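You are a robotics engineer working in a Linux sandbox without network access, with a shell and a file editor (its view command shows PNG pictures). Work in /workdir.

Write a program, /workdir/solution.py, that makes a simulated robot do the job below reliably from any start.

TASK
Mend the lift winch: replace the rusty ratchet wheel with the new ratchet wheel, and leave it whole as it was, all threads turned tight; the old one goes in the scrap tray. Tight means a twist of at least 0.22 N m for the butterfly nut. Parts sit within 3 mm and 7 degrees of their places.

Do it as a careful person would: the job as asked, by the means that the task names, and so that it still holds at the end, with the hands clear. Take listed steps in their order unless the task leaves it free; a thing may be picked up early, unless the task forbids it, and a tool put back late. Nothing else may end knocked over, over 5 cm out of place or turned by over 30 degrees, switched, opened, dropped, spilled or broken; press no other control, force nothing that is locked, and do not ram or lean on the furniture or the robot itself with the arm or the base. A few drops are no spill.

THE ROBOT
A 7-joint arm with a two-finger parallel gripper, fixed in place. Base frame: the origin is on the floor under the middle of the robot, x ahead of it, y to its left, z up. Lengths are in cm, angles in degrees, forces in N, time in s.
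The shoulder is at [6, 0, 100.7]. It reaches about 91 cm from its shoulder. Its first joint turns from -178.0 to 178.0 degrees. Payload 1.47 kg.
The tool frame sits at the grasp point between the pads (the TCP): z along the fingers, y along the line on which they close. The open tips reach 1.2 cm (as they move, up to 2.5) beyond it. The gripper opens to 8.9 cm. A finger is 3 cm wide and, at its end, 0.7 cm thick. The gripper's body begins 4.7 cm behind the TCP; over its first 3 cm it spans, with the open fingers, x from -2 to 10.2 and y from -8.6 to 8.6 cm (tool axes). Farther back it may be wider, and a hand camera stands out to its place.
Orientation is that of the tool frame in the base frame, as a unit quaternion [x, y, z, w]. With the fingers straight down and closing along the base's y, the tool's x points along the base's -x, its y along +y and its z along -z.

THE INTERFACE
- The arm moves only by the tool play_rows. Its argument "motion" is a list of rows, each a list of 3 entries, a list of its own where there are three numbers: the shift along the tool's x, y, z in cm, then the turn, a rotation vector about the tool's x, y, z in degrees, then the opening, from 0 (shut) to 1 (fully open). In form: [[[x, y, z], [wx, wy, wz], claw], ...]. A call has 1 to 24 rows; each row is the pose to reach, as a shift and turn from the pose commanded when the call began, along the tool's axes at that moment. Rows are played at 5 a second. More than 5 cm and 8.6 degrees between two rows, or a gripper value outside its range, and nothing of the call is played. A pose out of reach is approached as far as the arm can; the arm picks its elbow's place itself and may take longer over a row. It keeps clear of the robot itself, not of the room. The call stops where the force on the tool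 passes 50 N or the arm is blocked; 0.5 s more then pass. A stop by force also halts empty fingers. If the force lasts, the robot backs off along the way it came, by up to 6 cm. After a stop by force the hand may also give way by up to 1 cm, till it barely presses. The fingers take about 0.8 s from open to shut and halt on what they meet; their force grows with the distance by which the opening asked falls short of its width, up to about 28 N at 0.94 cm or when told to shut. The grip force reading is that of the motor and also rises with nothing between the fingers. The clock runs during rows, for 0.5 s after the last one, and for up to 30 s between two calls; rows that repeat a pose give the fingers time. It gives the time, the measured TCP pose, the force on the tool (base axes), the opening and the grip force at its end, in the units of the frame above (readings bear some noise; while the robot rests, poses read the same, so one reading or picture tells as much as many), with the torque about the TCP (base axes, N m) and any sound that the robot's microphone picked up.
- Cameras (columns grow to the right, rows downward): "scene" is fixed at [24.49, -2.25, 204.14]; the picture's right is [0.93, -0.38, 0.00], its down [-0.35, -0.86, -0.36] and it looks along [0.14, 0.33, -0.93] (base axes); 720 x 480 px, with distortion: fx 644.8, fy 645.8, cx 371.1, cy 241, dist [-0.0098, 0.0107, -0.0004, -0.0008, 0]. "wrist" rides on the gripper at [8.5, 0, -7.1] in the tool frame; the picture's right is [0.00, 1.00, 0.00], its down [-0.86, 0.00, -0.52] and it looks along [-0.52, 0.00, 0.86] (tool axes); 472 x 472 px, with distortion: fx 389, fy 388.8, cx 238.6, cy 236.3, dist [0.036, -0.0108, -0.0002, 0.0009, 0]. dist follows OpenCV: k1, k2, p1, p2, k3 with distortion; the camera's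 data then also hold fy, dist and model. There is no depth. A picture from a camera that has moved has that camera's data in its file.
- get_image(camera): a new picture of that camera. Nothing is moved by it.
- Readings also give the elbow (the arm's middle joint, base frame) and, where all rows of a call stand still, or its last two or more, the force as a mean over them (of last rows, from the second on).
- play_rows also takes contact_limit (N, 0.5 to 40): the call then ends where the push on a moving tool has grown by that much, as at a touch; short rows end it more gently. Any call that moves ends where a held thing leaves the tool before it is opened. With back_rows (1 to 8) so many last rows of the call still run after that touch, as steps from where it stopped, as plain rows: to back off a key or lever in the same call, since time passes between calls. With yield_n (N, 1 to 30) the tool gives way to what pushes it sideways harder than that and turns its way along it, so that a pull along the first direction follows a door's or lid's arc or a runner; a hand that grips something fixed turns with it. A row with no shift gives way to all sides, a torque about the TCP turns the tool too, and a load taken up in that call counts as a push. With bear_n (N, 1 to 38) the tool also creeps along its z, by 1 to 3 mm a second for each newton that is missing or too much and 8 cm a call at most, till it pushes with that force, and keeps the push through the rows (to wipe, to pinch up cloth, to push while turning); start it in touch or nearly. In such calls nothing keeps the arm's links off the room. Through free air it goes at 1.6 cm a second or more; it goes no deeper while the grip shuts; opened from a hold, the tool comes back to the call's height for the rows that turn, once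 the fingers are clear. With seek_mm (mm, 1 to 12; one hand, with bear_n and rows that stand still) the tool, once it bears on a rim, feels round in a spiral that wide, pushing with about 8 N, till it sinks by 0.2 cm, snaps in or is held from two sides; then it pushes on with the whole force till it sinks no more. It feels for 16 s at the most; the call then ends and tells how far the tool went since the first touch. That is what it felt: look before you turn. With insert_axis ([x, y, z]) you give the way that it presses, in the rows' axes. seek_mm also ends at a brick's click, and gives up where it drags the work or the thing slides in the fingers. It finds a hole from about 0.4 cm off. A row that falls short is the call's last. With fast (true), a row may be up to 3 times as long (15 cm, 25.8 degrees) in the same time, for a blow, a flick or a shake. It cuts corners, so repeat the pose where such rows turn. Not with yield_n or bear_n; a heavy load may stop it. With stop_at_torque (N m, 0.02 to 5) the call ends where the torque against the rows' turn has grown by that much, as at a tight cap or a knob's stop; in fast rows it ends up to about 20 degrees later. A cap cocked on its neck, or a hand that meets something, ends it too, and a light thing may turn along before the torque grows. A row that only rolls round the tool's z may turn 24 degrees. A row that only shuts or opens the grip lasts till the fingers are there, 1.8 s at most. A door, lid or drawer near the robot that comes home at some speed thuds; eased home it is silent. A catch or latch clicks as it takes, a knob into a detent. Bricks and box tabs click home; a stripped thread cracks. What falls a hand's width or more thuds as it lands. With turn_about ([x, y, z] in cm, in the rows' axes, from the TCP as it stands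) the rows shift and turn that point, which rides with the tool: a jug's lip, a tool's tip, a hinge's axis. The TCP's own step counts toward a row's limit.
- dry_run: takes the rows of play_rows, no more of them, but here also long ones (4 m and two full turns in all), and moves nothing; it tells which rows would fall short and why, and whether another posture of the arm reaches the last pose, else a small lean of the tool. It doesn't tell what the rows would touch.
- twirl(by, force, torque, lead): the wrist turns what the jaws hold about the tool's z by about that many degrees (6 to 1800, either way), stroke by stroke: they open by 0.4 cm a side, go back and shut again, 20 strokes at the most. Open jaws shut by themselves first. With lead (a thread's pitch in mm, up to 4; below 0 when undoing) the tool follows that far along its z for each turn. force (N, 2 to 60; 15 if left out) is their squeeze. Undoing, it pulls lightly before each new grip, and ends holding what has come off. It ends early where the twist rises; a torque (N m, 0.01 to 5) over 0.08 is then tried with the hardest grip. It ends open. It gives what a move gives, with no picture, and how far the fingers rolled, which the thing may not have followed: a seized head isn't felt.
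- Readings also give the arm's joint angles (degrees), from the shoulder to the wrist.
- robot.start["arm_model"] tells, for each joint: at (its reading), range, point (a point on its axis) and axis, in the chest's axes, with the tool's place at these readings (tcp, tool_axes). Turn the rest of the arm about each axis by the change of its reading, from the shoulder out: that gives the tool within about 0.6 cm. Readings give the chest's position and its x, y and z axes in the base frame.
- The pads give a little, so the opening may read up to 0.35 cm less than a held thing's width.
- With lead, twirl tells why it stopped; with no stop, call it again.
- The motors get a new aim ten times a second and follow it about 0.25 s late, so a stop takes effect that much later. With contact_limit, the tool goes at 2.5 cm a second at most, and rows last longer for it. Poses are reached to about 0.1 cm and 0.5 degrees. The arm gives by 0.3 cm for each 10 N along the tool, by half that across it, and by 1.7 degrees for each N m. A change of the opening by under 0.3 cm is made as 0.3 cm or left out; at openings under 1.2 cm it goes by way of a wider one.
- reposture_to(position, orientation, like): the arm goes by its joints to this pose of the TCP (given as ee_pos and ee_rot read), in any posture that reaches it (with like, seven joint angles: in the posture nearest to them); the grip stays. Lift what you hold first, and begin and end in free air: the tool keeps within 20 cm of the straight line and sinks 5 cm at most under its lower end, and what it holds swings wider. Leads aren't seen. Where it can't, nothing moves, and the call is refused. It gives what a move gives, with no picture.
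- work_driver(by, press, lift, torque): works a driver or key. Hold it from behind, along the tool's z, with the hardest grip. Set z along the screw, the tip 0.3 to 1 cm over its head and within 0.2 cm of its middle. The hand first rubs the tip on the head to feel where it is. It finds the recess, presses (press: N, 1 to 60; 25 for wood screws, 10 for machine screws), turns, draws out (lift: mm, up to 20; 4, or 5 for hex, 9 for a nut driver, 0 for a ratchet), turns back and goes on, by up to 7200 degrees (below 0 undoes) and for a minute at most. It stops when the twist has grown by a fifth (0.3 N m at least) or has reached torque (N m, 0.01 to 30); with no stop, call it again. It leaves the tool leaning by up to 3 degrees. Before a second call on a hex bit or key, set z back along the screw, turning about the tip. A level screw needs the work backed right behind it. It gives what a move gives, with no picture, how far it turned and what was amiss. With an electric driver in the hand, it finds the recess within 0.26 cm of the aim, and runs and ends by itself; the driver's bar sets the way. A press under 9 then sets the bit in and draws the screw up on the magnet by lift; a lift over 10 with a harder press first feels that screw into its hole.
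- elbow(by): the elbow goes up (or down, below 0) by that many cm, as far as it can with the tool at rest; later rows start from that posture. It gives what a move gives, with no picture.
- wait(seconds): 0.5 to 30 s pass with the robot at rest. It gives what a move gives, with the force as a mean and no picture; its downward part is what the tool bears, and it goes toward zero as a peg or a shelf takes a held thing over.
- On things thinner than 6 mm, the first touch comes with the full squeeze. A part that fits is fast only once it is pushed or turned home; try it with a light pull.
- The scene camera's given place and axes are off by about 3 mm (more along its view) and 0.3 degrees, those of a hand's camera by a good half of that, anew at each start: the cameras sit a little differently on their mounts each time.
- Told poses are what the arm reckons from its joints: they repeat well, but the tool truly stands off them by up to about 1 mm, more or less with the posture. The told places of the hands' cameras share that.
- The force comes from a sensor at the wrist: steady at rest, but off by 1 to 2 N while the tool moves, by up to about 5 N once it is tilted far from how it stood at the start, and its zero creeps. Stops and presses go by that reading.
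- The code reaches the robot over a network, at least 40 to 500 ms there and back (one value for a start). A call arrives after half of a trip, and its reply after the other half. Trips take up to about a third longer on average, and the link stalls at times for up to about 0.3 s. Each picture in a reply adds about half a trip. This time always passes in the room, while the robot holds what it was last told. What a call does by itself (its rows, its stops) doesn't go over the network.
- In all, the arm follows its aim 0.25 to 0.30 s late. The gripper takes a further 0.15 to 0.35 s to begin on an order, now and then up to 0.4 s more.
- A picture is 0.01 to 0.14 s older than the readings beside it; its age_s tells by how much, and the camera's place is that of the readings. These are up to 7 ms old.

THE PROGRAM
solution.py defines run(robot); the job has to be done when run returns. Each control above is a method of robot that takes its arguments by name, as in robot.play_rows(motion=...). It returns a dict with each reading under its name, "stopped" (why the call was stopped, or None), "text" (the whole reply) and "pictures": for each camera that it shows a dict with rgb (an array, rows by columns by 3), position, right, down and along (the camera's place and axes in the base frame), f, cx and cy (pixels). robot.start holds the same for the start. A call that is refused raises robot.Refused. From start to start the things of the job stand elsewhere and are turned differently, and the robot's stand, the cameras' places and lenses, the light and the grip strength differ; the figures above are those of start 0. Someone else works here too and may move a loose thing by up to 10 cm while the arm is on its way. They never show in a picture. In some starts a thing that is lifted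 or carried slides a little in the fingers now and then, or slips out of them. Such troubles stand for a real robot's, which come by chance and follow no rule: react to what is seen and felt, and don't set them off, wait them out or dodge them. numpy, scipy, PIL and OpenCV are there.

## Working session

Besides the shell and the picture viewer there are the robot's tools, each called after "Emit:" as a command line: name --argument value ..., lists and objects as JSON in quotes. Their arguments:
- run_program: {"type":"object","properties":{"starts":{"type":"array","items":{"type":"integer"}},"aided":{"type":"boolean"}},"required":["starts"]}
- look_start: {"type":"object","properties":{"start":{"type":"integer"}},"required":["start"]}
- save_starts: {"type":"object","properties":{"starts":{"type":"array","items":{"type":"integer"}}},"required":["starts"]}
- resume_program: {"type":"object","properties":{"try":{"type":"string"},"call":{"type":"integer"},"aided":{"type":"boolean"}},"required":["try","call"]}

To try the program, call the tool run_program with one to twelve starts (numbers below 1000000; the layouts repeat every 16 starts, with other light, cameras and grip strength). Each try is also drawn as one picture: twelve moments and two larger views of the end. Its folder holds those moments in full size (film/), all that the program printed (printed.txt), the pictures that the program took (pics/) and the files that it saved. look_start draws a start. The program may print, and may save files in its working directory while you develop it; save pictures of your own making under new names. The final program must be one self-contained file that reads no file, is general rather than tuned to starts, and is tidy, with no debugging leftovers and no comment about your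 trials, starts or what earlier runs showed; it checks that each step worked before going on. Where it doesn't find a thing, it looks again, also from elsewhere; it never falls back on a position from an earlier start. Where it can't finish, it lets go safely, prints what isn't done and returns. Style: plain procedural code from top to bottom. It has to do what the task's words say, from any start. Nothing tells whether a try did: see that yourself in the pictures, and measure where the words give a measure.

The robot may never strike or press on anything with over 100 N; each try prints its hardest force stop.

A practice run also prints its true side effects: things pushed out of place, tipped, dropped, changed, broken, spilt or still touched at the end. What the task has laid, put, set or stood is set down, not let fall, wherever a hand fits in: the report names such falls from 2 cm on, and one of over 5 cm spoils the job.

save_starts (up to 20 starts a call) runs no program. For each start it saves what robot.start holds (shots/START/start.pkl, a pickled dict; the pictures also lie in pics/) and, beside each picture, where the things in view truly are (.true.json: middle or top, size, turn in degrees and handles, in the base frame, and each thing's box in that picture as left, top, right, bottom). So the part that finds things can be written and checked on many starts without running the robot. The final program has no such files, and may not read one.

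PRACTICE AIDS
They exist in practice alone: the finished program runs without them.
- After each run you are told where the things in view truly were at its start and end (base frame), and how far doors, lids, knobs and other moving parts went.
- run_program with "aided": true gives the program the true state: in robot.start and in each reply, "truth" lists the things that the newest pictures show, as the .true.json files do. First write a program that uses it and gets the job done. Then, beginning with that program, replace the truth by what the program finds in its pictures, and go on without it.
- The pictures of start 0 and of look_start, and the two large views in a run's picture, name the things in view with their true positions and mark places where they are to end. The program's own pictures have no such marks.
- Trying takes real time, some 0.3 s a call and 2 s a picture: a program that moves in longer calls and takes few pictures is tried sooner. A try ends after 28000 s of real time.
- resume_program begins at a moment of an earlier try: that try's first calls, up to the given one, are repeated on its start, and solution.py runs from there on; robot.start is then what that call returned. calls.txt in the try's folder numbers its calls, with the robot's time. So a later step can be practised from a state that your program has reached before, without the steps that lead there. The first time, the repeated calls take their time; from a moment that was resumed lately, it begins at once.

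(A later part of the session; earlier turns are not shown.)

```bash
cd /workdir/dev; cat job.py
```

```text
# ---------------------------------------------------------------- getting to know the bench

CELL = 0.5
GRID = (200, 120)
CELLS = lattice(CELL * np.arange(GRID[0]) - 55, CELL * np.arange(GRID[1]) - 25, [0])
FLAT = [1, 1, 0, 0, 0, 8]
FREE = [1, 1, 1, 8, 8, 8]


def cells_of(job, points):
    """The rows and columns of the table's map under some points."""
    index = np.round((at(inv(job.winch), points) - CELLS[0])[..., :2] / CELL).astype(int)
    return tuple(np.moveaxis(np.clip(index, 0, np.array(GRID) - 1), -1, 0))


def grown(mask, by):
    size = 2 * round(by / CELL) + 1
    return cv2.dilate(mask.astype(np.uint8), cv2.getStructuringElement(cv2.MORPH_ELLIPSE, (size, size))) > 0


def filled(mask):
    """The convex hull of a mask."""
    out = np.zeros(GRID, np.uint8)
    return cv2.fillConvexPoly(out, cv2.convexHull(cv2.findNonZero(mask.astype(np.uint8))), 1) > 0 if mask.any() else mask


def cells_under(job, points):
    mask = np.zeros(GRID, bool)
    mask[cells_of(job, points)] = True
    return filled(mask)


def cells_showing(job, view, colour):
    cells = at(job.winch, CELLS)
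    near = np.linalg.norm(cells - view['camera'][:3, 3], axis=1) < view['focal'][0] / 3.5
    return (near & (shows(view, colour, cells) > 0)).reshape(GRID)


def look(job):
    """A picture from the hand's camera. What it shows of the bare table goes into the map."""
    picture = job.robot.get_image(camera='wrist')['pictures']['wrist']
    job.view = make_view(picture, job.fix, moved(fingers(job.reading['opening']), tool_now(job))['solids'])
    #DBG log_look(job, picture)
    if job.tint is not None:
        paint(job.view, job.tint)
        job.table |= cells_showing(job, job.view, 'table') & ~job.behind
    return job.view


def find_winch(job, whole):
    """Finds the winch roughly, in the scene camera or from around the robot, and then from right above."""
    heights = np.arange(job.aim[2, 3] - 56, job.aim[2, 3] - 14, 2)
    home = raised(job.aim, 3)
    for swing in (0, 40, -40, 80, -80, 0):
        goal = pose(SHOULDER) @ pose(yaw=np.clip(bearing(home) + swing, -100, 100) - bearing(home)) @ pose(-SHOULDER) @ home
        glide(job, way(job, job.aim, goal), WIDEST)
        frame, merit = spot_winch(make_view(job.robot.get_image(camera='scene')['pictures']['scene']), whole, heights)
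        if merit < 0.45:
            frame, merit = spot_winch(look(job), whole, heights)
        #DBG print('rough winch', show(frame), merit)
        if merit > 0.45:
            over = frame @ hand([0, 0, 32], 90)
            glide(job, way(job, job.aim, in_reach(raised(over, max(job.aim[2, 3] - over[2, 3], 0)))))
            raise_elbow(job)
            frame, merit = spot_winch(look(job), whole, frame[2, 3] + np.arange(-8, 9, 2))
            #DBG print('near winch', show(frame), merit)
            if merit > 0.5:
                job.winch = frame
                return
    raise Trouble("the winch can't be seen")


def measure_winch(job, whole, views, height_slack):
    """Fits the winch and the camera's place on the hand to views from all round the spindle."""
    for reaches in ((10, 7, 5, 3), (4, 2.5, 1.5, 1.5)):
        job.winch, edges = fit(views, whole.shape, job.winch, [1, 1, height_slack, 0, 0, 3], reaches,
                               camera_slack=[0.3, 0.3, 0.3, 0.5, 0.5, 0.5])
    job.fix = inv(views[0]['told']) @ views[0]['camera']
    #DBG print('winch', show(job.winch), edges, 'fix', show(job.fix))
    if edges < 0.4:
        raise Trouble("the winch can't be measured")
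    for part in job.things:
        if part.mounted:
            part.frame = job.winch @ part.seat


def shift_winch(job, shift):
    """Corrects the place of the winch and of all that is on it."""
    job.winch = pose(shift) @ job.winch
    for part in job.things:
        if part.mounted:
            part.frame = pose(shift) @ part.frame


def map_bench(job, views):
    """Maps the bare table, and the card that leans back behind the winch."""
    beside = at(job.winch, [[x, y, 0] for x in range(-14, 15) for y in range(-9, 10) if abs(x) > 10 or abs(y) > 7])
    samples = []
    for view in views:
        pixels = project(view, beside[~hidden(beside, view['camera'][:3, 3], view['screen'])])
        samples.append(sample(tints(view), pixels[None])[0][in_frame(view, pixels)])
    job.tint = np.median(np.vstack(samples), axis=0)
    paper = np.zeros(GRID, bool)
    for view in views:
        paint(view, job.tint)
        job.table |= cells_showing(job, view, 'table')
        paper |= cells_showing(job, view, 'paper')
    paper &= ~job.table & (CELLS[:, 1] > 8).reshape(GRID)
    count, labels, sizes, _ = cv2.connectedComponentsWithStats(paper.astype(np.uint8))
    card = filled(np.isin(labels, [k for k in range(1, count) if sizes[k, cv2.CC_STAT_AREA] * CELL ** 2 > 40]))
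    depth = CELL * np.cumsum(card, axis=1)
    job.behind = grown(depth > 0, 0.5)
    job.table &= ~job.behind
    points = (CELLS + np.outer(np.minimum(2 * depth, 27), Z)).reshape(*GRID, 3)
    job.card = at(job.winch, points[::3][card[::3] & (depth[::3] < 16)])
    #DBG log_map(job, 'map', card)


def survey(job):
    """Finds and measures the winch, maps the bench, and finds the new wheel and the tray."""
    whole = make_winch([job.guard, job.crank, job.guard_nut, job.crank_nut])
    find_winch(job, whole)
    views = []
    for heading, height in ((225, 30), (180, 19), (90, 19), (0, 19), (-45, 30)):
        glide(job, way(job, job.aim, in_reach(job.winch @ hand([0, 0, height], heading))))
        views.append(look(job))
    measure_winch(job, whole, views, 1)
    map_bench(job, views)
    read_wings(job, job.crank_nut, views)
    feel_height(job, job.crank_nut)
    measure_winch(job, whole, views, 0)
    for nut in (job.crank_nut, job.guard_nut):
        read_wings(job, nut, views)
    for loose in (job.new_wheel, job.tray):
        frame, merit = max((find_upright(job, view, loose) for view in views), key=merit_of)
        #DBG print(loose.name, show(frame), merit)
        loose.frame, loose.last_seen = frame if merit > 0.6 else None, job.winch[:3, 3]
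        if loose.frame is None:
            hunt(job, loose)


def feel_height(job, nut):
    """Touches a seated nut's hub, which tells the winch's height."""
    touches = [nut.frame @ hand([0, 0, NUT_TOUCH], heading) for heading in (0, 180)]
    touch = touches[handiest(job, touches, 1.3, nut)]
    travel(job, raised(touch, 2.2), 1.3)
    if not creep(job, raised(touch, -1.2), 3.5, 0.15) or abs(job.aim[2, 3] - touch[2, 3]) > 1.1:
        raise Trouble("the winch isn't as high as it looks")
    #DBG print('felt', tool_now(job)[2, 3] - touch[2, 3])
    shift_winch(job, (tool_now(job) - touch)[2, 3] * Z)
    glide(job, [raised(job.aim, 1.5)])


def read_wings(job, nut, views, rise=0.0):
    """Measures how a nut stands on its thread, and tells whether it's there."""
    seat = raised(job.winch @ nut.seat, rise)
    frame, edges = max((fit(views, nut.shape, seat @ pose(yaw=yaw), [0.05, 0.05, 0.3, 0, 0, 10], (4, 2.5, 1.5))
                        for yaw in range(0, 180, 12)), key=merit_of)
    #DBG print('read wings', nut.name, show(inv(seat) @ frame), round(edges, 2))
    nut.frame = pose(seat[:3, 3], yaw_of(frame))
    return edges > 0.35


# ---------------------------------------------------------------- choosing a grip
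# A grip is the tool's pose in the part's frame, the part's width between the pads and the way by which
# the hand backs out. It is plain if the part can be put on the winch in it.

TILTS = np.array([hand([0, 0, 0], 0, pitch) @ pose(roll=roll) for pitch in range(-65, 26, 5) for roll in range(-45, 46, 15)])


def best_tilt(part, held, width):
    """How best to set a held part down: the hand's tilt, how far the part stays over the table when the
    fingers touch it first, and a cost that counts this and the lean that is left."""
    level_out = part.upright @ inv(held)
    tilts = np.vstack([[pose(yaw=-yaw_of(level_out)) @ level_out], TILTS])
    ups = tilts[:, 2, :3].T
    heights, lowest = hand_corners(width) @ ups, (at(held, part.body) @ ups).min(axis=0)
    gaps = np.maximum(lowest - heights[:16].min(axis=0), 0)
    costs = np.degrees(np.arccos(np.clip(level_out[2, :3] @ ups, -1, 1))) + 8 * gaps
    costs += 200 * ((gaps > 1.4) | (heights[16:].min(axis=0) < lowest - gaps - 0.05))
    return tilts[costs.argmin()], gaps[costs.argmin()], costs.min()


def pinches(job, part):
    """The ways in which the pads could close on a part as it lies: cost, tool pose and width."""
    for middle, axis, width in part.pinches:
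        corners, tip = hand_corners(width), tip_depth(width)
        for across in np.outer((1, -1), part.frame[:3, :3] @ axis):
            slope = np.degrees(np.arcsin(np.clip(across[2], -1, 1)))
            heading = np.degrees(np.arctan2(across[1], across[0])) + 90
            for swing, pitch, roll in lattice((0, -18, 18, -36, 36), (-45, -35, -25, -12, 0, 12, 25, 33), sorted({np.clip(-round(slope, -1), -40, 40), 0})):
                jaws = pose(at(part.frame, middle), heading + swing, roll=roll) @ hand([0, 0, 0], 0, pitch)
                if abs(roll + slope) > 25 or overreach(jaws @ pose(-2 * Z)) > 0:
                    continue
                for aside, _, depth in lattice((-1.1, -0.7, 0, 0.7, 1.1), [0], (0.3, 0.45, 0.7, 1.2)):
                    tool = jaws @ pose([aside, 0, depth - tip])
                    held, room = inv(tool) @ part.frame, at(tool, corners)[:, 2].min() - job.winch[2, 3]
                    x, y, z = at(held, part.body).T
                    bulge = np.abs(y[(np.abs(x) < 1.7) & (z < tip + 0.1)]).max(initial=0) - width / 2
                    if room > -0.1 and abs(bulge) < 0.45 and z.min() > -4:
                        cost = (max(best_tilt(part, held, width)[2], 10) + 10 * abs(bulge) + 1.5 * abs(swing) + 0.1 * (180 - lean_of(tool))
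                                - 20 * min(1.5 - abs(aside), depth, 0.8) - 20 * min(room, 0.2)
                                + 0.3 * max(abs(wrap(yaw_of(tool) - bearing(tool))) - 140, 0))
                        yield cost, tool, width


def best_pinch(job, part):
    """The grip by which a part that lies askew, hemmed in or far off is best taken to stand it up, if any."""
    points, solids = obstacles(job, part), solids_of(known(job, part))
    for cost, tool, width in sorted(pinches(job, part), key=lambda pinch: pinch[0]):
        corners, boxes = at(tool, np.vstack([hand_corners(width), hand_corners(width + ROOM)])), hand_boxes(width + ROOM, width)
        if clearance(points, tool, boxes) < 0.05 or hidden(corners, corners + 0.01 * Z, solids).any():
            continue
        for back in (unit(Z - tool[2, 1] * tool[:3, 1]), -tool[:3, 2]):
            path = [(pose(min(far, 6) * back + max(far - 6, 0) * Z) @ tool, 0.08 * min(far, 6)) for far in range(1, 14)]
            if all(clearance(points, step, boxes) > room for step, room in path):
                #DBG print('pinch', part.name, show(tool), width, 'in hand', at(inv(tool) @ part.frame, part.middle).round(2), np.round(best_tilt(part, inv(tool) @ part.frame, width)[1:], 1), round(cost), back)
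                return SimpleNamespace(tool=inv(part.frame) @ tool, width=width, back=back, plain=False)
    #DBG print('pinch', part.name, 'none')
    return None


def choose_grip(job, part):
    """Settles on a plain grip if the part stands upright within reach and with room round it,
    else on a pinch, or on none."""
    tools = [part.frame @ grip for grip in part.grips]
    best = handiest(job, tools, part.width + ROOM, part)
    part.grip = SimpleNamespace(tool=part.grips[best], width=part.width, back=Z, plain=True)
    upright = min(lean_of(part.frame), lean_of(part.frame @ inv(part.upright))) < 12
    roomy = clearance(obstacles(job, part), tools[best], hand_boxes(part.width + ROOM, part.width)) > 0.1
    if part.pinches and not part.mounted and not (upright and roomy and overreach(raised(tools[best], 2)) < 0.5):
        part.grip = best_pinch(job, part)


# ---------------------------------------------------------------- finding loose things

def known(job, but):
    """The shapes, poses and colours of all the things that have been found, but for one."""
    out = [(job.base, job.winch, 'blue')] + [(t.shape, t.frame, t.spots[0][0]) for t in others(job, but)]
    return out + ([(job.load.shape, tool_now(job) @ job.load.held, job.load.spots[0][0])] if job.load else [])


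def solids_of(things):
    return [planes for shape, frame, _ in things for planes in moved(shape, frame)['solids']]


def unclaimed(job, loose, places):
    """Which of the places aren't taken by another thing of the same kind."""
    twins = [at(t.frame, t.middle) for t in others(job, loose) if t.size == loose.size]
    return np.all([np.linalg.norm(places - twin, axis=-1) > 1.8 for twin in twins + [SHOULDER]], axis=0)


def vetted(job, loose, found):
    return found if found[0] is not None and unclaimed(job, loose, at(found[0], loose.middle)) else (None, 0.0)


def find_upright(job, view, loose):
    """Searches one view for a thing that stands on the table."""
    off_winch = np.any(np.abs(CELLS) > [8.5, 6, 0], axis=1)
    places = at(job.winch, CELLS[(grown(job.table, 1 + 0.7 * loose.size) & ~job.behind).ravel() & off_winch])
    return vetted(job, loose, search_upright([view], loose, places[unclaimed(job, loose, places)], FLAT, known(job, loose)))


def find_askew(job, views, loose, guesses):
    """Searches several views for a thing that lies any way up, on the table, on the winch or near the guesses."""
    near_winch = np.all(np.abs(CELLS) < [11, 9, 1], axis=1)
    on_bench = grown(filled(job.table) & ~job.behind, 1 + 0.7 * loose.size).ravel() | near_winch
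    places = at(job.winch, np.vstack([CELLS[on_bench if z < loose.size else near_winch] + z * Z for z in np.arange(0.7, 14, 0.5)]))
    colour, things = loose.spots[0][0], known(job, loose)
    places = places[(np.sum([shows(view, colour, places) for view in views], axis=0) > 1) & unclaimed(job, loose, places)]
    solids, alike = solids_of(things), solids_of([other for other in things if other[2] == colour])
    refuted, plain = np.zeros((2, len(places)), bool)
    for view in views:
        eye = view['camera'][:3, 3]
        seen = in_frame(view, project(view, places)) & ~hidden(places, eye, solids + view['screen'])
        refuted |= seen & (cv2.dilate(view['colours'][colour], np.ones((7, 7)))[indices(view, project(view, places))] == 0)
        plain |= seen & (shows(view, colour, places) > 0) & ~hidden(2 * places - eye, eye, alike, -0.3)
    refuted |= hidden(places, places + 0.01, solids, -0.3)
    rolls = [spin(90 * X), spin(-90 * X), spin(180 * X), loose.upright[:3, :3]]
    turns = np.vstack([rolls * 100, Rotation.random(400, random_state=0).as_matrix()])
    starts = [scattered(loose, places[some & ~refuted], turns, 16000) for some in (plain, ~plain)] + [np.array(guesses * 10)]
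    return max((vetted(job, loose, search(views, loose, frames, FREE, things)) for frames in starts), key=merit_of)
< truncated lines 285-535 >
...grip.width + ROOM)
    return True


def park(job, part):
    """Stands the part in the hand on a free spot of the table."""
    for _ in range(5):
        spot = free_spot(job, part)
        travel(job, raised(spot @ inv(part.held), 6))
        view = look(job)
        clearly = measure_load(job, view)
        if still_free(job, view, part, spot):
            if lay_down(job, spot, 1.2 if clearly else 3):
                part.frame, part.fallen = standing(job, part, spot), not clearly or lean_of(spot @ inv(part.upright)) > 35
                return
            job.table &= ~cells_under(job, at(spot, part.body))
    raise Trouble(f"the {part.name} can't be laid down")


def in_tray(job, part):
    if job.tray.frame is None:
        return False
    return np.all(np.abs(at(inv(job.tray.frame) @ part.frame, part.body).mean(axis=0)) < [5.5, 4, 3])


def scrap(job, part):
    """Lays the part in the hand into the tray, and checks that it lies there."""
    tray, tilt = job.tray, pose(yaw=-yaw_of(job.aim)) @ job.aim
    for _ in range(3):
        hunt(job, tray)
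        spot = pose(at(tray.frame, 0.4 * Z)) @ resting(part, pose(yaw=yaw_of(job.aim)) @ tilt @ part.held)
        if lay_down(job, in_reach(spot @ inv(part.held)) @ part.held):
            hunt(job, tray)
            #DBG print('scrapped', in_tray(job, part), shows(job.view, 'rust', at(part.frame, part.spots[0][1])).mean())
            if not in_tray(job, part) or shows(job.view, 'rust', at(part.frame, part.spots[0][1])).mean() < 0.3:
                lose(part, fallen=True)
                raise Lost(f"the {part.name} isn't in the tray")
            return
    raise Trouble(f"the {part.name} can't be laid in the tray")


# ---------------------------------------------------------------- putting parts on

def feel_in(job, part, seat, depth):
    """Lowers the part in the hand to depth over its seat. Where it catches, it follows the side push
    or tries a little to one side. Gives the height over the seat that it has reached."""
    tries = [radius * spin(angle * Z) @ X for radius, step in ((0.1, 90), (0.19, 45)) for angle in range(0, 360, step)]
    centre = shift = np.zeros(3)
    for attempt in range(24):
        goal = pose(shift) @ seat @ inv(part.held)
        if attempt == 0:
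            glide(job, way(job, job.aim, raised(goal, part.entry + 1.0), 2))
            job.free_force = np.array(job.reading['wrist_force'])
        creep(job, raised(goal, min(job.aim[2, 3] - goal[2, 3] + 0.3, part.entry + 0.9)), 15, 0.3)
        creep(job, raised(goal, depth - 0.4), 4 if depth else 7, 0.3)
        gap = tool_now(job)[2, 3] - goal[2, 3]
        #DBG print('feel', part.name, attempt, shift.round(2), round(gap, 2), 'err', (tool_now(job) - goal)[:2, 3].round(2), brief(job), truth_of(job, part))
        if gap > depth + 0.15 and attempt % 4 == 0:
            measure_load(job, look(job))
            gap = (tool_now(job) @ part.held)[2, 3] - seat[2, 3]
        if gap < depth + 0.15:
            break
        push = side_push(job)
        if np.linalg.norm(push) > 1.3:
            shift = shift + push * np.clip(0.022, 0.05 / np.linalg.norm(push), 0.1 / np.linalg.norm(push))
            centre = shift if gap < part.entry - 0.3 else centre
        elif tries:
            shift = centre + job.winch[:3, :3] @ tries.pop(0)
        else:
            break
    return gap


def put_on(job, part, depth):
    """Brings the part in the hand over its seat, lowers it to depth over the seat and lets go."""
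    seats = [job.winch @ part.seat @ pose(yaw=turn) for turn in range(0, 360, part.period)]
    seat = seats[handiest(job, [seat @ inv(part.held) for seat in seats], part.width + ROOM)]
    travel(job, back_door(job, raised(seat, part.clear + 1.2) @ inv(part.held)))
    if not measure_load(job, look(job)) or lean_of(seat @ inv(part.held) @ inv(job.aim)) > 15:
        park(job, part)
        raise Lost(f"the {part.name} doesn't sit well in the fingers")
    glide(job, way(job, job.aim, raised(seat, part.clear + 1.2) @ inv(part.held), 1.8))
    if feel_in(job, part, seat, depth) > max(depth + 0.15, part.entry - 1.0):
        creep(job, raised(job.aim, 2), 15)
        park(job, part)
        raise Lost(f"the {part.name} doesn't go on")
    job.load, part.frame, part.mounted, part.fallen = None, raised(seat, depth), True, False
    set_opening(job, 1.3 if depth else part.width + ROOM)


def check_seated(job, part):
    """Looks whether a part sits on its seat."""
    part.frame = pose((job.winch @ part.seat)[:3, 3], yaw_of(part.frame))
    glide(job, way(job, job.aim, raised(job.aim, 7), 3.5))
    view, cover = look(job), moved(job.base, job.winch)['solids']
    frame, edges = max((fit([view], part.shape, raised(part.frame, rise), [0.1, 0.1, 0.5, 2, 2, 3], cover=cover)
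                        for rise in (0, 0.5, 1.0, 1.8)), key=merit_of)
    #DBG print('seated', part.name, show(inv(part.frame) @ frame), round(edges, 2), truth_of(job, part))
    shift, angle = apart(frame, part.frame)
    if edges < 0.4 or shift > 0.45 or angle > 5:
        lose(part, fallen=True)
        raise Lost(f"the {part.name} isn't on its seat")


# ---------------------------------------------------------------- the butterfly nuts

NUT_TOUCH = 3.62
THREAD = 0.76
PITCH = 0.125
TIGHT = 0.33


def roll_rows(tool, angle, step, opening):
    """Rows that turn the hand about the upright by an angle, anticlockwise from above."""
    count = max(int(np.ceil(abs(angle) / step)), 1)
    return [(tool @ pose(yaw=-a), opening) for a in np.linspace(0, angle, count + 1)[1:]]


def turn_left(job, sense):
    """How far the wrist has still to go in a stroke."""
    return 90 - sense * wrap(yaw_of(job.aim) - bearing(job.aim))


def rise_of(job, nut):
    return nut.frame[2, 3] - (job.winch @ nut.seat)[2, 3]


def grip_wings(job, nut, sense):
    """Lets go, winds the wrist back and grips the wings anew, just over the hub."""
    for _ in range(3):
        heading = bearing(nut.frame) + sense * (wrap(sense * (yaw_of(nut.frame) - bearing(nut.frame)) + 50, 180) - 50)
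        goal = hand(nut.frame[:3, 3] + (NUT_TOUCH + 0.13) * Z, heading)
        rows = []
        if apart(job.aim, goal)[0] > 0.5 or lean_of(job.aim) < 179:
            set_opening(job, 1.3)
            travel(job, raised(goal, 1.6), 1.3)
        else:
            up = hand(goal[:3, 3] + 1.4 * Z, yaw_of(job.aim))
            rows = [(job.aim, 1.3), (up, 1.3)]
            rows += roll_rows(up, heading - bearing(up) - wrap(yaw_of(up) - bearing(up)), 23.9, 1.3)
        if job.reading['elbow'][2] < job.elbow_top - 2.5:
            play(job, rows)
            raise_elbow(job)
            job.elbow_top, rows = job.reading['elbow'][2], []
        stopped = play(job, rows + [(raised(goal, 1.4), 1.3), (raised(goal, 0.5), 1.3), (goal, 1.3), (goal, 0)])
        push = job.reading['wrist_force'][2] - job.free_force[2]
        #DBG print('wings', nut.name, round(rise_of(job, nut), 2), nut.frame[:2, 3].round(2), brief(job))
        if not stopped and abs(job.reading['opening'] - nut.width) < 0.2 and push < 14:
            if push > 3:
                nut.frame = raised(nut.frame, 0.03 * push)
                play(job, [(raised(goal, 0.03 * push), 0)])
            return
        set_opening(job, 2.2)
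        glide(job, way(job, job.aim, raised(goal, 6), 3))
        if not read_wings(job, nut, [look(job)], rise_of(job, nut)):
            break
    lose(nut, fallen=True)
    raise Lost(f"the {nut.name} isn't on its thread")


def turn_nut(job, nut, angle, step, **options):
    """Turns the gripped nut, anticlockwise from above, and follows its thread. Tells whether it was stopped.
    In a long stroke the nut draws the hand round its true axis, which corrects the winch's place."""
    before, start = yaw_of(job.aim), tool_now(job)
    stopped = play(job, roll_rows(job.aim, angle, step, 0), **options)
    turned = angle + wrap(yaw_of(job.aim) - before - angle)
    rise = np.clip(rise_of(job, nut) + PITCH * turned / 360, 0, THREAD + 0.1)
    if abs(turned) > 150 and rise < THREAD - 0.05:
        shift_winch(job, 0.6 * ((start + tool_now(job)) / 2 - nut.frame)[:3, 3] * [1, 1, 0])
    nut.frame = pose(at(job.winch @ nut.seat, rise * Z), yaw_of(job.aim))
    return stopped


def start_strokes(job, nut):
    """Brings the open fingers over a nut; gives the torque that the wrist reads with nothing to turn."""
    if apart(job.aim, nut.frame)[0] > 5:
        travel(job, hand(nut.frame[:3, 3] + (NUT_TOUCH + 1.8) * Z, yaw_of(job.aim)), 1.3)
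    job.free_force, torque = rest(job)
    job.elbow_top = job.reading['elbow'][2]
    return torque[2]


def unscrew(job, nut):
    """Turns a nut up its thread until it lifts off, and keeps hold of it. One that has only just
    caught on the thread is first run in a little, or it would jam."""
    start_strokes(job, nut)
    if rise_of(job, nut) > THREAD - 0.25:
        grip_wings(job, nut, -1)
        turn_nut(job, nut, -100, 9, stop_at_torque=0.12)
    for stroke in range(24):
        grip_wings(job, nut, 1)
        if stroke == 0:
            turn_nut(job, nut, 36, 6)
        turn_nut(job, nut, turn_left(job, 1), 23.9, stop_at_torque=0.3)
        gripped = job.aim
        if rise_of(job, nut) > THREAD - 0.05 and not creep(job, raised(gripped, 0.9), 4, 0.15):
            job.load, nut.mounted, nut.held = nut, False, centred(nut, inv(gripped) @ nut.frame)
            return
    raise Trouble(f"the {nut.name} doesn't come off")


def snug_up(job, nut, zero):
    """Turns on in small steps until the nut stands hard against its seat; tells whether it does."""
    for _ in range(36):
        #DBG print('snug', round(job.reading['torque'][2] - zero, 2), round(yaw_of(tool_now(job)), 1), end='; ')
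        if job.reading['torque'][2] - zero > TIGHT and rest(job)[1][2] - zero > TIGHT:
            #DBG print(brief(job), truth_of(job, nut))
            return True
        turn_nut(job, nut, -1.5, 1.5)
    return False


def tighten(job, nut):
    """Turns a nut down its thread until it's tight."""
    zero = start_strokes(job, nut)
    for _ in range(22):
        grip_wings(job, nut, -1)
        near = rise_of(job, nut) < 0.16
        stopped = turn_nut(job, nut, -turn_left(job, -1), 9 if near else 23.9, stop_at_torque=0.12 if near else 0.25)
        seating = (stopped and near) or abs(job.reading['torque'][2] - zero) > 0.09
        if seating and snug_up(job, nut, zero):
            set_opening(job, 1.3)
            return
    raise Trouble(f"the {nut.name} doesn't get tight")


# ---------------------------------------------------------------- the job

def locate(job, part):
    """Finds a part anew, unless it's on its seat, and settles how to grip it."""
    ease_arm(job)
    if not part.mounted:
        hunt(job, part)
        note_seat(job, part)
    if part.mounted:
        choose_grip(job, part)


def take(job, part):
    """Takes a part from the bench, or from the winch and off it."""
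    if part.grip is None:
        push_free(job, part)
    aloft = part.grip.plain and part.frame[2, 3] > job.winch[2, 3] + 3
    if part.mounted and part.threaded:
        unscrew(job, part)
    else:
        close_on(job, part)
        lift(job, part, job.winch[2, 3] + 10.5 - part.frame[2, 3] if aloft else 2 if part.grip.plain else 5.5)
    if aloft:
        glide(job, way(job, job.aim, back_door(job, job.aim), 1.8))


def put_aside(job, part):
    """Whether a part lies where it can stay."""
    if part is job.rusty_wheel:
        return in_tray(job, part)
    off_winch = np.any(np.abs(at(inv(job.winch) @ part.frame, part.body)[:, :2]) > [12, 8], axis=1).all()
    return part.grip and part.grip.plain and off_winch and not in_tray(job, part)


def remove(job, part):
    """Takes a part off the winch: the rusty wheel goes into the tray, the others onto the table."""
    locate(job, part)
    if not put_aside(job, part):
        take(job, part)
        (scrap if part is job.rusty_wheel else park)(job, part)


def install(job, part):
    """Puts a part onto the winch; a nut is turned tight. A part that has to be pinched is first stood up."""
    locate(job, part)
    if not part.mounted:
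        take(job, part)
        if not part.grip.plain:
            park(job, part)
            raise Lost(f'the {part.name} had to be stood up first')
        put_on(job, part, THREAD * part.threaded)
    if part.threaded:
        tighten(job, part)
    check_seated(job, part)


def see_through(job, step, part):
    """Does a step, and begins it anew where the part gets away."""
    for _ in range(12):
        try:
            return step(job, part)
        except Lost as why:
            print(f'Beginning the step anew: {why}.')
    raise Trouble(f'the {part.name} keeps getting away')


def withdraw(job):
    """Lays down what the hand still holds and takes the hand clear."""
    try:
        if job.load and not job.load.mounted:
            park(job, job.load)
    except (Trouble, Lost, job.robot.Refused):
        if job.load:
            job.load = None
            creep(job, raised(job.aim, -20), 4, 0.5)
    job.load = None
    set_opening(job, min(job.reading['opening'] + ROOM, WIDEST))
    if job.winch is not None:
        clear = in_reach(raised(job.aim, max(job.winch[2, 3] + 28 - job.aim[2, 3], 0)))
        play(job, [(tool, job.opening) for tool in way(job, job.aim, clear)])


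def new_job(robot):
    job = SimpleNamespace(robot=robot, reading=robot.start, opening=robot.start['opening'], load=None, fix=np.eye(4),
                          winch=None, base=base_shape(), tint=None, table=np.zeros(GRID, bool), card=np.zeros((0, 3)),
                          crank_nut=make_nut("crank's nut", [0, 0, 8.8]), guard_nut=make_nut("guard's nut", [4.6, 0, 5.9]),
                          crank=make_crank(), guard=make_guard(), tray=make_tray(),
                          rusty_wheel=make_wheel('rusty wheel', 'rust'), new_wheel=make_wheel('new wheel', 'grey'))
    job.aim = tool_now(job)
    job.things = [job.crank_nut, job.crank, job.guard_nut, job.guard, job.rusty_wheel, job.new_wheel, job.tray]
    for part in job.things[:5]:
        part.mounted = True
    return job


def run(robot):
    job = new_job(robot)
    steps = [(remove, part) for part in (job.crank_nut, job.crank, job.guard_nut, job.guard, job.rusty_wheel)]
    steps += [(install, part) for part in (job.new_wheel, job.guard, job.guard_nut, job.crank, job.crank_nut)]
    try:
        survey(job)
        while steps:
            #DBG print('=====', steps[0][0].__name__, steps[0][1].name, job.reading['time'])
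            see_through(job, *steps[0])
            steps.pop(0)
        print('The new wheel is in, the rusty one is in the tray, and both nuts are tight.')
    except (Trouble, robot.Refused) as why:
        #DBG traceback.print_exc(file=LOG)
        print(f'Stopped: {why}. Not done: ' + ', '.join(f'{step.__name__} the {part.name}' for step, part in steps) + '.')
    withdraw(job)
```

Emit:
run_program --starts '[48,49,50,51,52,53,54,55,60,62,63,70]' --aided true

```text
start 48: the program ran to its end; ended at 706 s after 259 calls; force stops 0; side effects: none; picture: runs/017_start48/film.png
truly, at the start (base frame, cm): new ratchet wheel middle [24.9, 45.4, 75.1], turned 178.0 degrees; ratchet guard middle [38.6, 39.2, 78.9], turned -45.0 degrees; winch crank middle [34.2, 43.6, 83.4], turned -45.0 degrees; butterfly nut middle [40.7, 37.0, 80.9], turned -45.0 degrees; butterfly nut middle [37.5, 40.3, 83.9], turned -45.0 degrees; scrap top [55.9, 24.7, 74.4], turned -45.0 degrees; scrap tray middle [55.9, 24.7, 75.4], turned -45.0 degrees
truly, at the end (base frame, cm): new ratchet wheel middle [24.9, 45.4, 75.1], turned 178.0 degrees; ratchet guard middle [45.0, 54.0, 74.9], turned -47.0 degrees; winch crank middle [26.1, 54.8, 76.5], turned -45.0 degrees; butterfly nut middle [51.2, 47.5, 74.8], turned 109.0 degrees; butterfly nut middle [33.7, 56.3, 75.0], turned -38.0 degrees; rusty ratchet wheel middle [37.5, 40.3, 79.1], turned -45.0 degrees; scrap top [55.9, 24.7, 74.4], turned -45.0 degrees; leaflet middle [56.4, 62.1, 87.3], turned -55.0 degrees; scrap tray middle [55.9, 24.7, 75.4], turned -45.0 degrees
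Beginning the step anew: the ratchet guard slipped out of the fingers.
Beginning the step anew: the ratchet guard had to be pushed free first.
Beginning the step anew: the ratchet guard had to be pushed free first.
Beginning the step anew: the ratchet guard had to be pushed free first.
Beginning the step anew: the ratchet guard had to be pushed free first.
Beginning the step anew: the ratchet guard had to be pushed free first.
Beginning the step anew: the ratchet guard had to be pushed free first.
Beginning the step anew: the ratchet guard had to be pushed free first.
Beginning the step anew: the ratchet guard had to be pushed free first.
Beginning the step anew: the ratchet guard had to be pushed free first.
Beginning the step anew: the ratchet guard had to be pushed free first.
Beginning the step anew: the ratchet guard had to be pushed free first.
Stopped: the ratchet guard keeps getting away. Not done: remove the ratchet guard, remove the rusty wheel, install the new wheel, install the ratchet guard, install the guard's nut, install the crank, install the crank's nut.

start 49: the program ran to its end; ended at 1244 s after 580 calls; force stops 0; side effects: none; picture: runs/017_start49/film.png
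truly, at the start (base frame, cm): new ratchet wheel middle [33.5, 52.5, 75.1], turned -9.0 degrees; ratchet guard middle [49.2, 35.6, 78.9], turned -45.0 degrees; winch crank middle [44.8, 40.1, 83.4], turned -45.0 degrees; butterfly nut middle [51.3, 33.5, 80.9], turned -45.0 degrees; butterfly nut middle [48.1, 36.8, 83.9], turned -45.0 degrees; rusty ratchet wheel middle [48.1, 36.8, 79.1], turned -45.0 degrees; scrap top [66.5, 21.2, 74.4], turned -45.0 degrees
truly, at the end (base frame, cm): ratchet guard middle [49.3, 35.6, 78.9], turned -45.0 degrees; winch crank middle [44.9, 40.1, 83.4], turned -47.0 degrees; butterfly nut middle [51.3, 33.5, 80.9], turned 109.0 degrees; butterfly nut middle [48.1, 36.8, 83.9], turned 134.0 degrees; rusty ratchet wheel middle [66.4, 21.3, 75.5], turned -75.0 degrees; scrap top [66.5, 21.2, 74.4], turned -45.0 degrees; leaflet middle [75.2, 41.9, 87.3], turned -36.0 degrees; scrap tray middle [66.5, 21.2, 75.4], turned -45.0 degrees
Beginning the step anew: the crank slipped out of the fingers.
Beginning the step anew: the ratchet guard slipped out of the fingers.
Beginning the step anew: the ratchet guard slipped out of the fingers.
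Beginning the step anew: the ratchet guard had to be stood up first.
Beginning the step anew: the ratchet guard had to be stood up first.
Beginning the step anew: the ratchet guard had to be stood up first.
Beginning the step anew: the ratchet guard had to be stood up first.
Beginning the step anew: the ratchet guard had to be stood up first.
Beginning the step anew: the guard's nut slipped out of the fingers.
Beginning the step anew: the crank slipped out of the fingers.
Beginning the step anew: the crank had to be stood up first.
The new wheel is in, the rusty one is in the tray, and both nuts are tight.

start 50: the program ran to its end; ended at 1020 s after 449 calls; force stops 0; side effects: none; picture: runs/017_start50/film.png
truly, at the start (base frame, cm): new ratchet wheel middle [26.8, 48.9, 75.1], turned -24.0 degrees; ratchet guard middle [38.6, 32.1, 78.9], turned -45.0 degrees; winch crank middle [34.2, 36.5, 83.4], turned -45.0 degrees; butterfly nut middle [40.7, 30.0, 80.9], turned -45.0 degrees; butterfly nut middle [37.5, 33.2, 83.9], turned -45.0 degrees; scrap top [55.9, 17.7, 74.4], turned -45.0 degrees
truly, at the end (base frame, cm): ratchet guard middle [38.6, 32.1, 78.9], turned -45.0 degrees; winch crank middle [34.3, 36.6, 83.4], turned -47.0 degrees; butterfly nut middle [40.7, 30.0, 80.9], turned 109.0 degrees; butterfly nut middle [37.5, 33.2, 83.9], turned 135.0 degrees; rusty ratchet wheel middle [55.9, 17.5, 75.5], turned -45.0 degrees; scrap top [55.9, 17.7, 74.4], turned -45.0 degrees; scrap tray middle [55.9, 17.7, 75.4], turned -45.0 degrees; leaflet middle [62.1, 52.8, 87.3], turned -41.0 degrees
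Beginning the step anew: the ratchet guard slipped out of the fingers.
Beginning the step anew: the rusty wheel slipped out of the fingers.
Beginning the step anew: the new wheel slipped out of the fingers.
Beginning the step anew: the ratchet guard slipped out of the fingers.
Beginning the step anew: the crank slipped out of the fingers.
Beginning the step anew: the crank slipped out of the fingers.
Beginning the step anew: the crank's nut slipped out of the fingers.
Beginning the step anew: the crank's nut had to be stood up first.
The new wheel is in, the rusty one is in the tray, and both nuts are tight.

start 51: the program ran to its end; ended at 851 s after 402 calls; force stops 0; side effects: none; picture: runs/017_start51/film.png
truly, at the start (base frame, cm): new ratchet wheel middle [23.0, 50.4, 75.1], turned 164.0 degrees; ratchet guard middle [38.6, 39.2, 78.9], turned -45.0 degrees; winch crank middle [34.2, 43.6, 83.4], turned -45.0 degrees; butterfly nut middle [40.7, 37.0, 80.9], turned -45.0 degrees; butterfly nut middle [37.5, 40.3, 83.9], turned -45.0 degrees; scrap top [55.9, 24.7, 74.4], turned -45.0 degrees
truly, at the end (base frame, cm): ratchet guard middle [38.7, 39.2, 78.9], turned -45.0 degrees; winch crank middle [34.3, 43.7, 83.4], turned -47.0 degrees; butterfly nut middle [40.7, 37.0, 80.9], turned -73.0 degrees; butterfly nut middle [37.5, 40.3, 83.9], turned -63.0 degrees; rusty ratchet wheel middle [55.8, 24.7, 75.5], turned -75.0 degrees; scrap top [55.9, 24.7, 74.4], turned -45.0 degrees; leaflet middle [62.9, 55.1, 87.3], turned -43.0 degrees; scrap tray middle [55.9, 24.7, 75.4], turned -45.0 degrees
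Beginning the step anew: the crank slipped out of the fingers.
Beginning the step anew: the new wheel slipped out of the fingers.
Beginning the step anew: the ratchet guard slipped out of the fingers.
Beginning the step anew: the crank's nut slipped out of the fingers.
Beginning the step anew: the crank's nut doesn't sit well in the fingers.
The new wheel is in, the rusty one is in the tray, and both nuts are tight.

start 52: the program ran to its end; ended at 1164 s after 534 calls; force stops 0; side effects: none; picture: runs/017_start52/film.png
truly, at the start (base frame, cm): new ratchet wheel middle [41.9, 49.6, 75.1], turned -177.0 degrees; ratchet guard middle [45.7, 32.1, 78.9], turned -45.0 degrees; winch crank middle [41.3, 36.5, 83.4], turned -45.0 degrees; butterfly nut middle [47.8, 30.0, 80.9], turned -45.0 degrees; butterfly nut middle [44.6, 33.2, 83.9], turned -45.0 degrees; scrap top [62.9, 17.7, 74.4], turned -45.0 degrees
truly, at the end (base frame, cm): ratchet guard middle [45.7, 32.1, 78.9], turned -46.0 degrees; winch crank middle [41.4, 36.6, 83.4], turned -47.0 degrees; butterfly nut middle [47.8, 30.0, 80.9], turned 104.0 degrees; butterfly nut middle [44.6, 33.2, 83.9], turned 134.0 degrees; rusty ratchet wheel middle [62.9, 17.5, 75.5], turned -75.0 degrees; scrap top [62.9, 17.7, 74.4], turned -45.0 degrees; leaflet middle [71.0, 43.6, 87.3], turned -48.0 degrees; scrap tray middle [62.9, 17.7, 75.4], turned -45.0 degrees
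Beginning the step anew: the rusty wheel slipped out of the fingers.
Beginning the step anew: the rusty wheel slipped out of the fingers.
Beginning the step anew: the new wheel slipped out of the fingers.
Beginning the step anew: the ratchet guard slipped out of the fingers.
Beginning the step anew: the ratchet guard slipped out of the fingers.
Beginning the step anew: the crank slipped out of the fingers.
Beginning the step anew: the crank had to be stood up first.
Beginning the step anew: the crank had to be stood up first.
Beginning the step anew: the crank slipped out of the fingers.
Beginning the step anew: the crank had to be stood up first.
Beginning the step anew: the crank's nut had to be stood up first.
The new wheel is in, the rusty one is in the tray, and both nuts are tight.

start 53: the program ran to its end; ended at 965 s after 415 calls; force stops 0; side effects: none; picture: runs/017_start53/film.png
truly, at the start (base frame, cm): new ratchet wheel middle [25.3, 40.5, 75.1], turned 78.0 degrees; ratchet guard middle [42.1, 28.6, 78.9], turned -45.0 degrees; winch crank middle [37.7, 33.0, 83.4], turned -45.0 degrees; butterfly nut middle [44.3, 26.4, 80.9], turned -45.0 degrees; butterfly nut middle [41.0, 29.7, 83.9], turned -45.0 degrees; scrap top [59.4, 14.1, 74.4], turned -45.0 degrees
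truly, at the end (base frame, cm): ratchet guard middle [42.3, 28.6, 78.9], turned -45.0 degrees; winch crank middle [37.8, 33.1, 83.4], turned -47.0 degrees; butterfly nut middle [44.3, 26.4, 80.9], turned 70.0 degrees; butterfly nut middle [41.0, 29.7, 83.9], turned 135.0 degrees; rusty ratchet wheel middle [59.5, 14.2, 75.5], turned -75.0 degrees; scrap top [59.4, 14.1, 74.4], turned -45.0 degrees; leaflet middle [71.2, 36.1, 87.3], turned -48.0 degrees; scrap tray middle [59.4, 14.1, 75.4], turned -45.0 degrees
Beginning the step anew: the new wheel slipped out of the fingers.
Beginning the step anew: the new wheel slipped out of the fingers.
Beginning the step anew: the ratchet guard slipped out of the fingers.
Beginning the step anew: the ratchet guard slipped out of the fingers.
Beginning the step anew: the ratchet guard had to be stood up first.
The new wheel is in, the rusty one is in the tray, and both nuts are tight.

start 54: the program ran to its end; ended at 1287 s after 608 calls; force stops 0; side effects: none; picture: runs/017_start54/film.png
truly, at the start (base frame, cm): new ratchet wheel middle [66.3, -17.6, 75.1], turned -78.0 degrees; ratchet guard middle [35.7, -35.1, 78.9], turned -135.0 degrees; winch crank middle [40.1, -30.6, 83.4], turned -135.0 degrees; butterfly nut middle [33.5, -37.2, 80.9], turned -135.0 degrees; butterfly nut middle [36.8, -33.9, 83.9], turned -135.0 degrees; scrap top [21.2, -52.3, 74.4], turned -135.0 degrees
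truly, at the end (base frame, cm): ratchet guard middle [35.7, -35.0, 78.9], turned -135.0 degrees; winch crank middle [40.1, -30.7, 83.4], turned -137.0 degrees; butterfly nut middle [33.5, -37.2, 80.9], turned -163.0 degrees; butterfly nut middle [36.8, -33.9, 83.9], turned 44.0 degrees; rusty ratchet wheel middle [21.4, -52.4, 75.5], turned 180.0 degrees; scrap top [21.2, -52.3, 74.4], turned -135.0 degrees; scrap tray middle [21.2, -52.3, 75.4], turned -135.0 degrees; leaflet middle [43.4, -69.9, 87.3], turned -128.0 degrees
Beginning the step anew: the ratchet guard slipped out of the fingers.
Beginning the step anew: the new wheel slipped out of the fingers.
Beginning the step anew: the new wheel slipped out of the fingers.
Beginning the step anew: the ratchet guard had to be stood up first.
Beginning the step anew: the guard's nut slipped out of the fingers.
Beginning the step anew: the guard's nut isn't on its thread.
Beginning the step anew: the guard's nut slipped out of the fingers.
Beginning the step anew: the guard's nut had to be stood up first.
Beginning the step anew: the guard's nut had to be stood up first.
Beginning the step anew: the crank slipped out of the fingers.
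Beginning the step anew: the crank had to be stood up first.
Beginning the step anew: the crank slipped out of the fingers.
Beginning the step anew: the crank slipped out of the fingers.
Beginning the step anew: the crank had to be stood up first.
Beginning the step anew: the crank slipped out of the fingers.
Beginning the step anew: the crank's nut slipped out of the fingers.
Beginning the step anew: the crank's nut had to be stood up first.
The new wheel is in, the rusty one is in the tray, and both nuts are tight.

start 55: the program ran to its end; ended at 1098 s after 510 calls; force stops 0; side effects: none; picture: runs/017_start55/film.png
truly, at the start (base frame, cm): new ratchet wheel middle [54.0, 53.1, 75.1], turned 151.0 degrees; ratchet guard middle [49.2, 42.7, 78.9], turned -45.0 degrees; winch crank middle [44.8, 47.1, 83.4], turned -45.0 degrees; butterfly nut middle [51.3, 40.6, 80.9], turned -45.0 degrees; butterfly nut middle [48.1, 43.8, 83.9], turned -45.0 degrees; rusty ratchet wheel middle [48.1, 43.8, 79.1], turned -45.0 degrees; scrap top [66.5, 28.3, 74.4], turned -45.0 degrees
truly, at the end (base frame, cm): ratchet guard middle [49.3, 42.7, 78.9], turned -45.0 degrees; winch crank middle [44.8, 47.1, 83.4], turned -45.0 degrees; butterfly nut middle [51.3, 40.6, 80.9], turned 107.0 degrees; rusty ratchet wheel middle [66.5, 28.3, 75.5], turned 60.0 degrees; scrap top [66.5, 28.3, 74.4], turned -45.0 degrees; scrap tray middle [66.5, 28.3, 75.4], turned -45.0 degrees; leaflet middle [75.6, 59.2, 87.3], turned -55.0 degrees
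Beginning the step anew: the crank slipped out of the fingers.
Beginning the step anew: the crank slipped out of the fingers.
Beginning the step anew: the rusty wheel slipped out of the fingers.
Beginning the step anew: the new wheel slipped out of the fingers.
Beginning the step anew: the new wheel slipped out of the fingers.
Beginning the step anew: the new wheel had to be stood up first.
Beginning the step anew: the ratchet guard slipped out of the fingers.
Beginning the step anew: the ratchet guard slipped out of the fingers.
Beginning the step anew: the ratchet guard had to be stood up first.
Stopped: the crank's nut can't be found. Not done: install the crank's nut.

start 60: the program ran to its end; ended at 1155 s after 572 calls; force stops 0; side effects: none; picture: runs/017_start60/film.png
truly, at the start (base frame, cm): new ratchet wheel middle [29.7, 61.1, 75.1], turned -81.0 degrees; ratchet guard middle [49.2, 49.8, 78.9], turned -45.0 degrees; winch crank middle [44.8, 54.2, 83.4], turned -45.0 degrees; butterfly nut middle [51.3, 47.7, 80.9], turned -45.0 degrees; butterfly nut middle [48.1, 50.9, 83.9], turned -45.0 degrees; scrap top [66.5, 35.4, 74.4], turned -45.0 degrees
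truly, at the end (base frame, cm): ratchet guard middle [49.3, 49.8, 78.9], turned -45.0 degrees; winch crank middle [44.9, 54.3, 83.4], turned -47.0 degrees; butterfly nut middle [51.3, 47.7, 80.9], turned 81.0 degrees; butterfly nut middle [48.1, 50.9, 83.9], turned -45.0 degrees; leaflet middle [70.3, 64.2, 87.3], turned -61.0 degrees; scrap tray middle [66.5, 35.4, 75.4], turned -45.0 degrees
Beginning the step anew: the guard's nut slipped out of the fingers.
Beginning the step anew: the ratchet guard slipped out of the fingers.
Beginning the step anew: the new wheel slipped out of the fingers.
Beginning the step anew: the new wheel slipped out of the fingers.
Beginning the step anew: the new wheel had to be stood up first.
Beginning the step anew: the guard's nut slipped out of the fingers.
Beginning the step anew: the guard's nut had to be stood up first.
Beginning the step anew: the crank slipped out of the fingers.
Beginning the step anew: the crank slipped out of the fingers.
Beginning the step anew: the crank's nut slipped out of the fingers.
Beginning the step anew: the crank's nut slipped out of the fingers.
Beginning the step anew: the crank's nut had to be stood up first.
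Beginning the step anew: the crank's nut had to be stood up first.
The new wheel is in, the rusty one is in the tray, and both nuts are tight.

start 62: the program ran to its end; ended at 1016 s after 504 calls; force stops 0; side effects: lw nut1 on the floor; picture: runs/017_start62/film.png
truly, at the start (base frame, cm): new ratchet wheel middle [25.8, 49.7, 75.1], turned -19.0 degrees; ratchet guard middle [45.7, 39.2, 78.9], turned -45.0 degrees; winch crank middle [41.3, 43.6, 83.4], turned -45.0 degrees; butterfly nut middle [47.8, 37.0, 80.9], turned -45.0 degrees; butterfly nut middle [44.6, 40.3, 83.9], turned -45.0 degrees; scrap top [62.9, 24.7, 74.4], turned -45.0 degrees; scrap tray middle [62.9, 24.7, 75.4], turned -45.0 degrees
truly, at the end (base frame, cm): ratchet guard middle [45.7, 39.3, 78.9], turned -45.0 degrees; winch crank middle [41.2, 43.6, 83.4], turned -45.0 degrees; butterfly nut middle [47.8, 37.0, 80.9], turned -74.0 degrees; rusty ratchet wheel middle [62.9, 24.7, 75.5], turned -75.0 degrees; scrap top [62.9, 24.7, 74.4], turned -45.0 degrees
Beginning the step anew: the guard's nut slipped out of the fingers.
Beginning the step anew: the ratchet guard slipped out of the fingers.
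Beginning the step anew: the guard's nut slipped out of the fingers.
Beginning the step anew: the guard's nut had to be stood up first.
Beginning the step anew: the guard's nut had to be stood up first.
Beginning the step anew: the crank's nut slipped out of the fingers.
Beginning the step anew: the crank's nut slipped out of the fingers.
Beginning the step anew: the crank's nut isn't on its thread.
Stopped: the crank's nut can't be found. Not done: install the crank's nut.

start 63: the program ran to its end; ended at 986 s after 474 calls; force stops 0; side effects: none; picture: runs/017_start63/film.png
truly, at the start (base frame, cm): new ratchet wheel middle [58.6, 17.3, 75.1], turned 53.0 degrees; ratchet guard middle [65.0, 0.4, 78.9], turned -90.0 degrees; winch crank middle [65.0, 6.7, 83.4], turned -90.0 degrees; butterfly nut middle [65.0, -2.6, 80.9], turned -90.0 degrees; butterfly nut middle [65.0, 2.0, 83.9], turned -90.0 degrees; scrap top [67.0, -22.0, 74.4], turned -90.0 degrees
truly, at the end (base frame, cm): ratchet guard middle [65.1, 0.4, 78.9], turned -90.0 degrees; winch crank middle [65.1, 6.6, 83.4], turned -92.0 degrees; butterfly nut middle [65.0, -2.6, 80.9], turned -117.0 degrees; butterfly nut middle [65.0, 2.0, 83.9], turned -90.0 degrees; rusty ratchet wheel middle [66.9, -22.0, 75.5], turned -120.0 degrees; scrap top [67.0, -22.0, 74.4], turned -90.0 degrees; scrap tray middle [67.0, -22.0, 75.4], turned -90.0 degrees; leaflet middle [91.6, -18.0, 87.3], turned -100.0 degrees
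Beginning the step anew: the crank slipped out of the fingers.
Beginning the step anew: the ratchet guard slipped out of the fingers.
Beginning the step anew: the ratchet guard slipped out of the fingers.
Beginning the step anew: the ratchet guard had to be stood up first.
Beginning the step anew: the ratchet guard had to be stood up first.
Beginning the step anew: the guard's nut slipped out of the fingers.
Beginning the step anew: the fingers missed the guard's nut.
Beginning the step anew: the guard's nut had to be stood up first.
The new wheel is in, the rusty one is in the tray, and both nuts are tight.

start 70: the program ran to its end; ended at 919 s after 429 calls; force stops 0; side effects: none; picture: runs/017_start70/film.png
truly, at the start (base frame, cm): new ratchet wheel middle [66.3, -17.6, 75.1], turned -78.0 degrees; ratchet guard middle [35.7, -35.1, 78.9], turned -135.0 degrees; winch crank middle [40.1, -30.6, 83.4], turned -135.0 degrees; butterfly nut middle [33.5, -37.2, 80.9], turned -135.0 degrees; butterfly nut middle [36.8, -33.9, 83.9], turned -135.0 degrees; scrap top [21.2, -52.3, 74.4], turned -135.0 degrees
truly, at the end (base frame, cm): ratchet guard middle [35.6, -35.1, 78.9], turned -135.0 degrees; winch crank middle [40.1, -30.7, 83.4], turned -137.0 degrees; butterfly nut middle [33.5, -37.2, 80.9], turned 17.0 degrees; butterfly nut middle [36.8, -33.9, 83.9], turned 44.0 degrees; rusty ratchet wheel middle [21.1, -52.2, 75.5], turned -165.0 degrees; scrap top [21.2, -52.3, 74.4], turned -135.0 degrees; scrap tray middle [21.2, -52.3, 75.4], turned -135.0 degrees; leaflet middle [43.4, -69.6, 87.3], turned -128.0 degrees
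Beginning the step anew: the crank slipped out of the fingers.
Beginning the step anew: the ratchet guard slipped out of the fingers.
Beginning the step anew: the ratchet guard slipped out of the fingers.
Beginning the step anew: the new wheel slipped out of the fingers.
Beginning the step anew: the new wheel had to be stood up first.
Beginning the step anew: the guard's nut slipped out of the fingers.
Beginning the step anew: the guard's nut slipped out of the fingers.
The new wheel is in, the rusty one is in the tray, and both nuts are tight.
```

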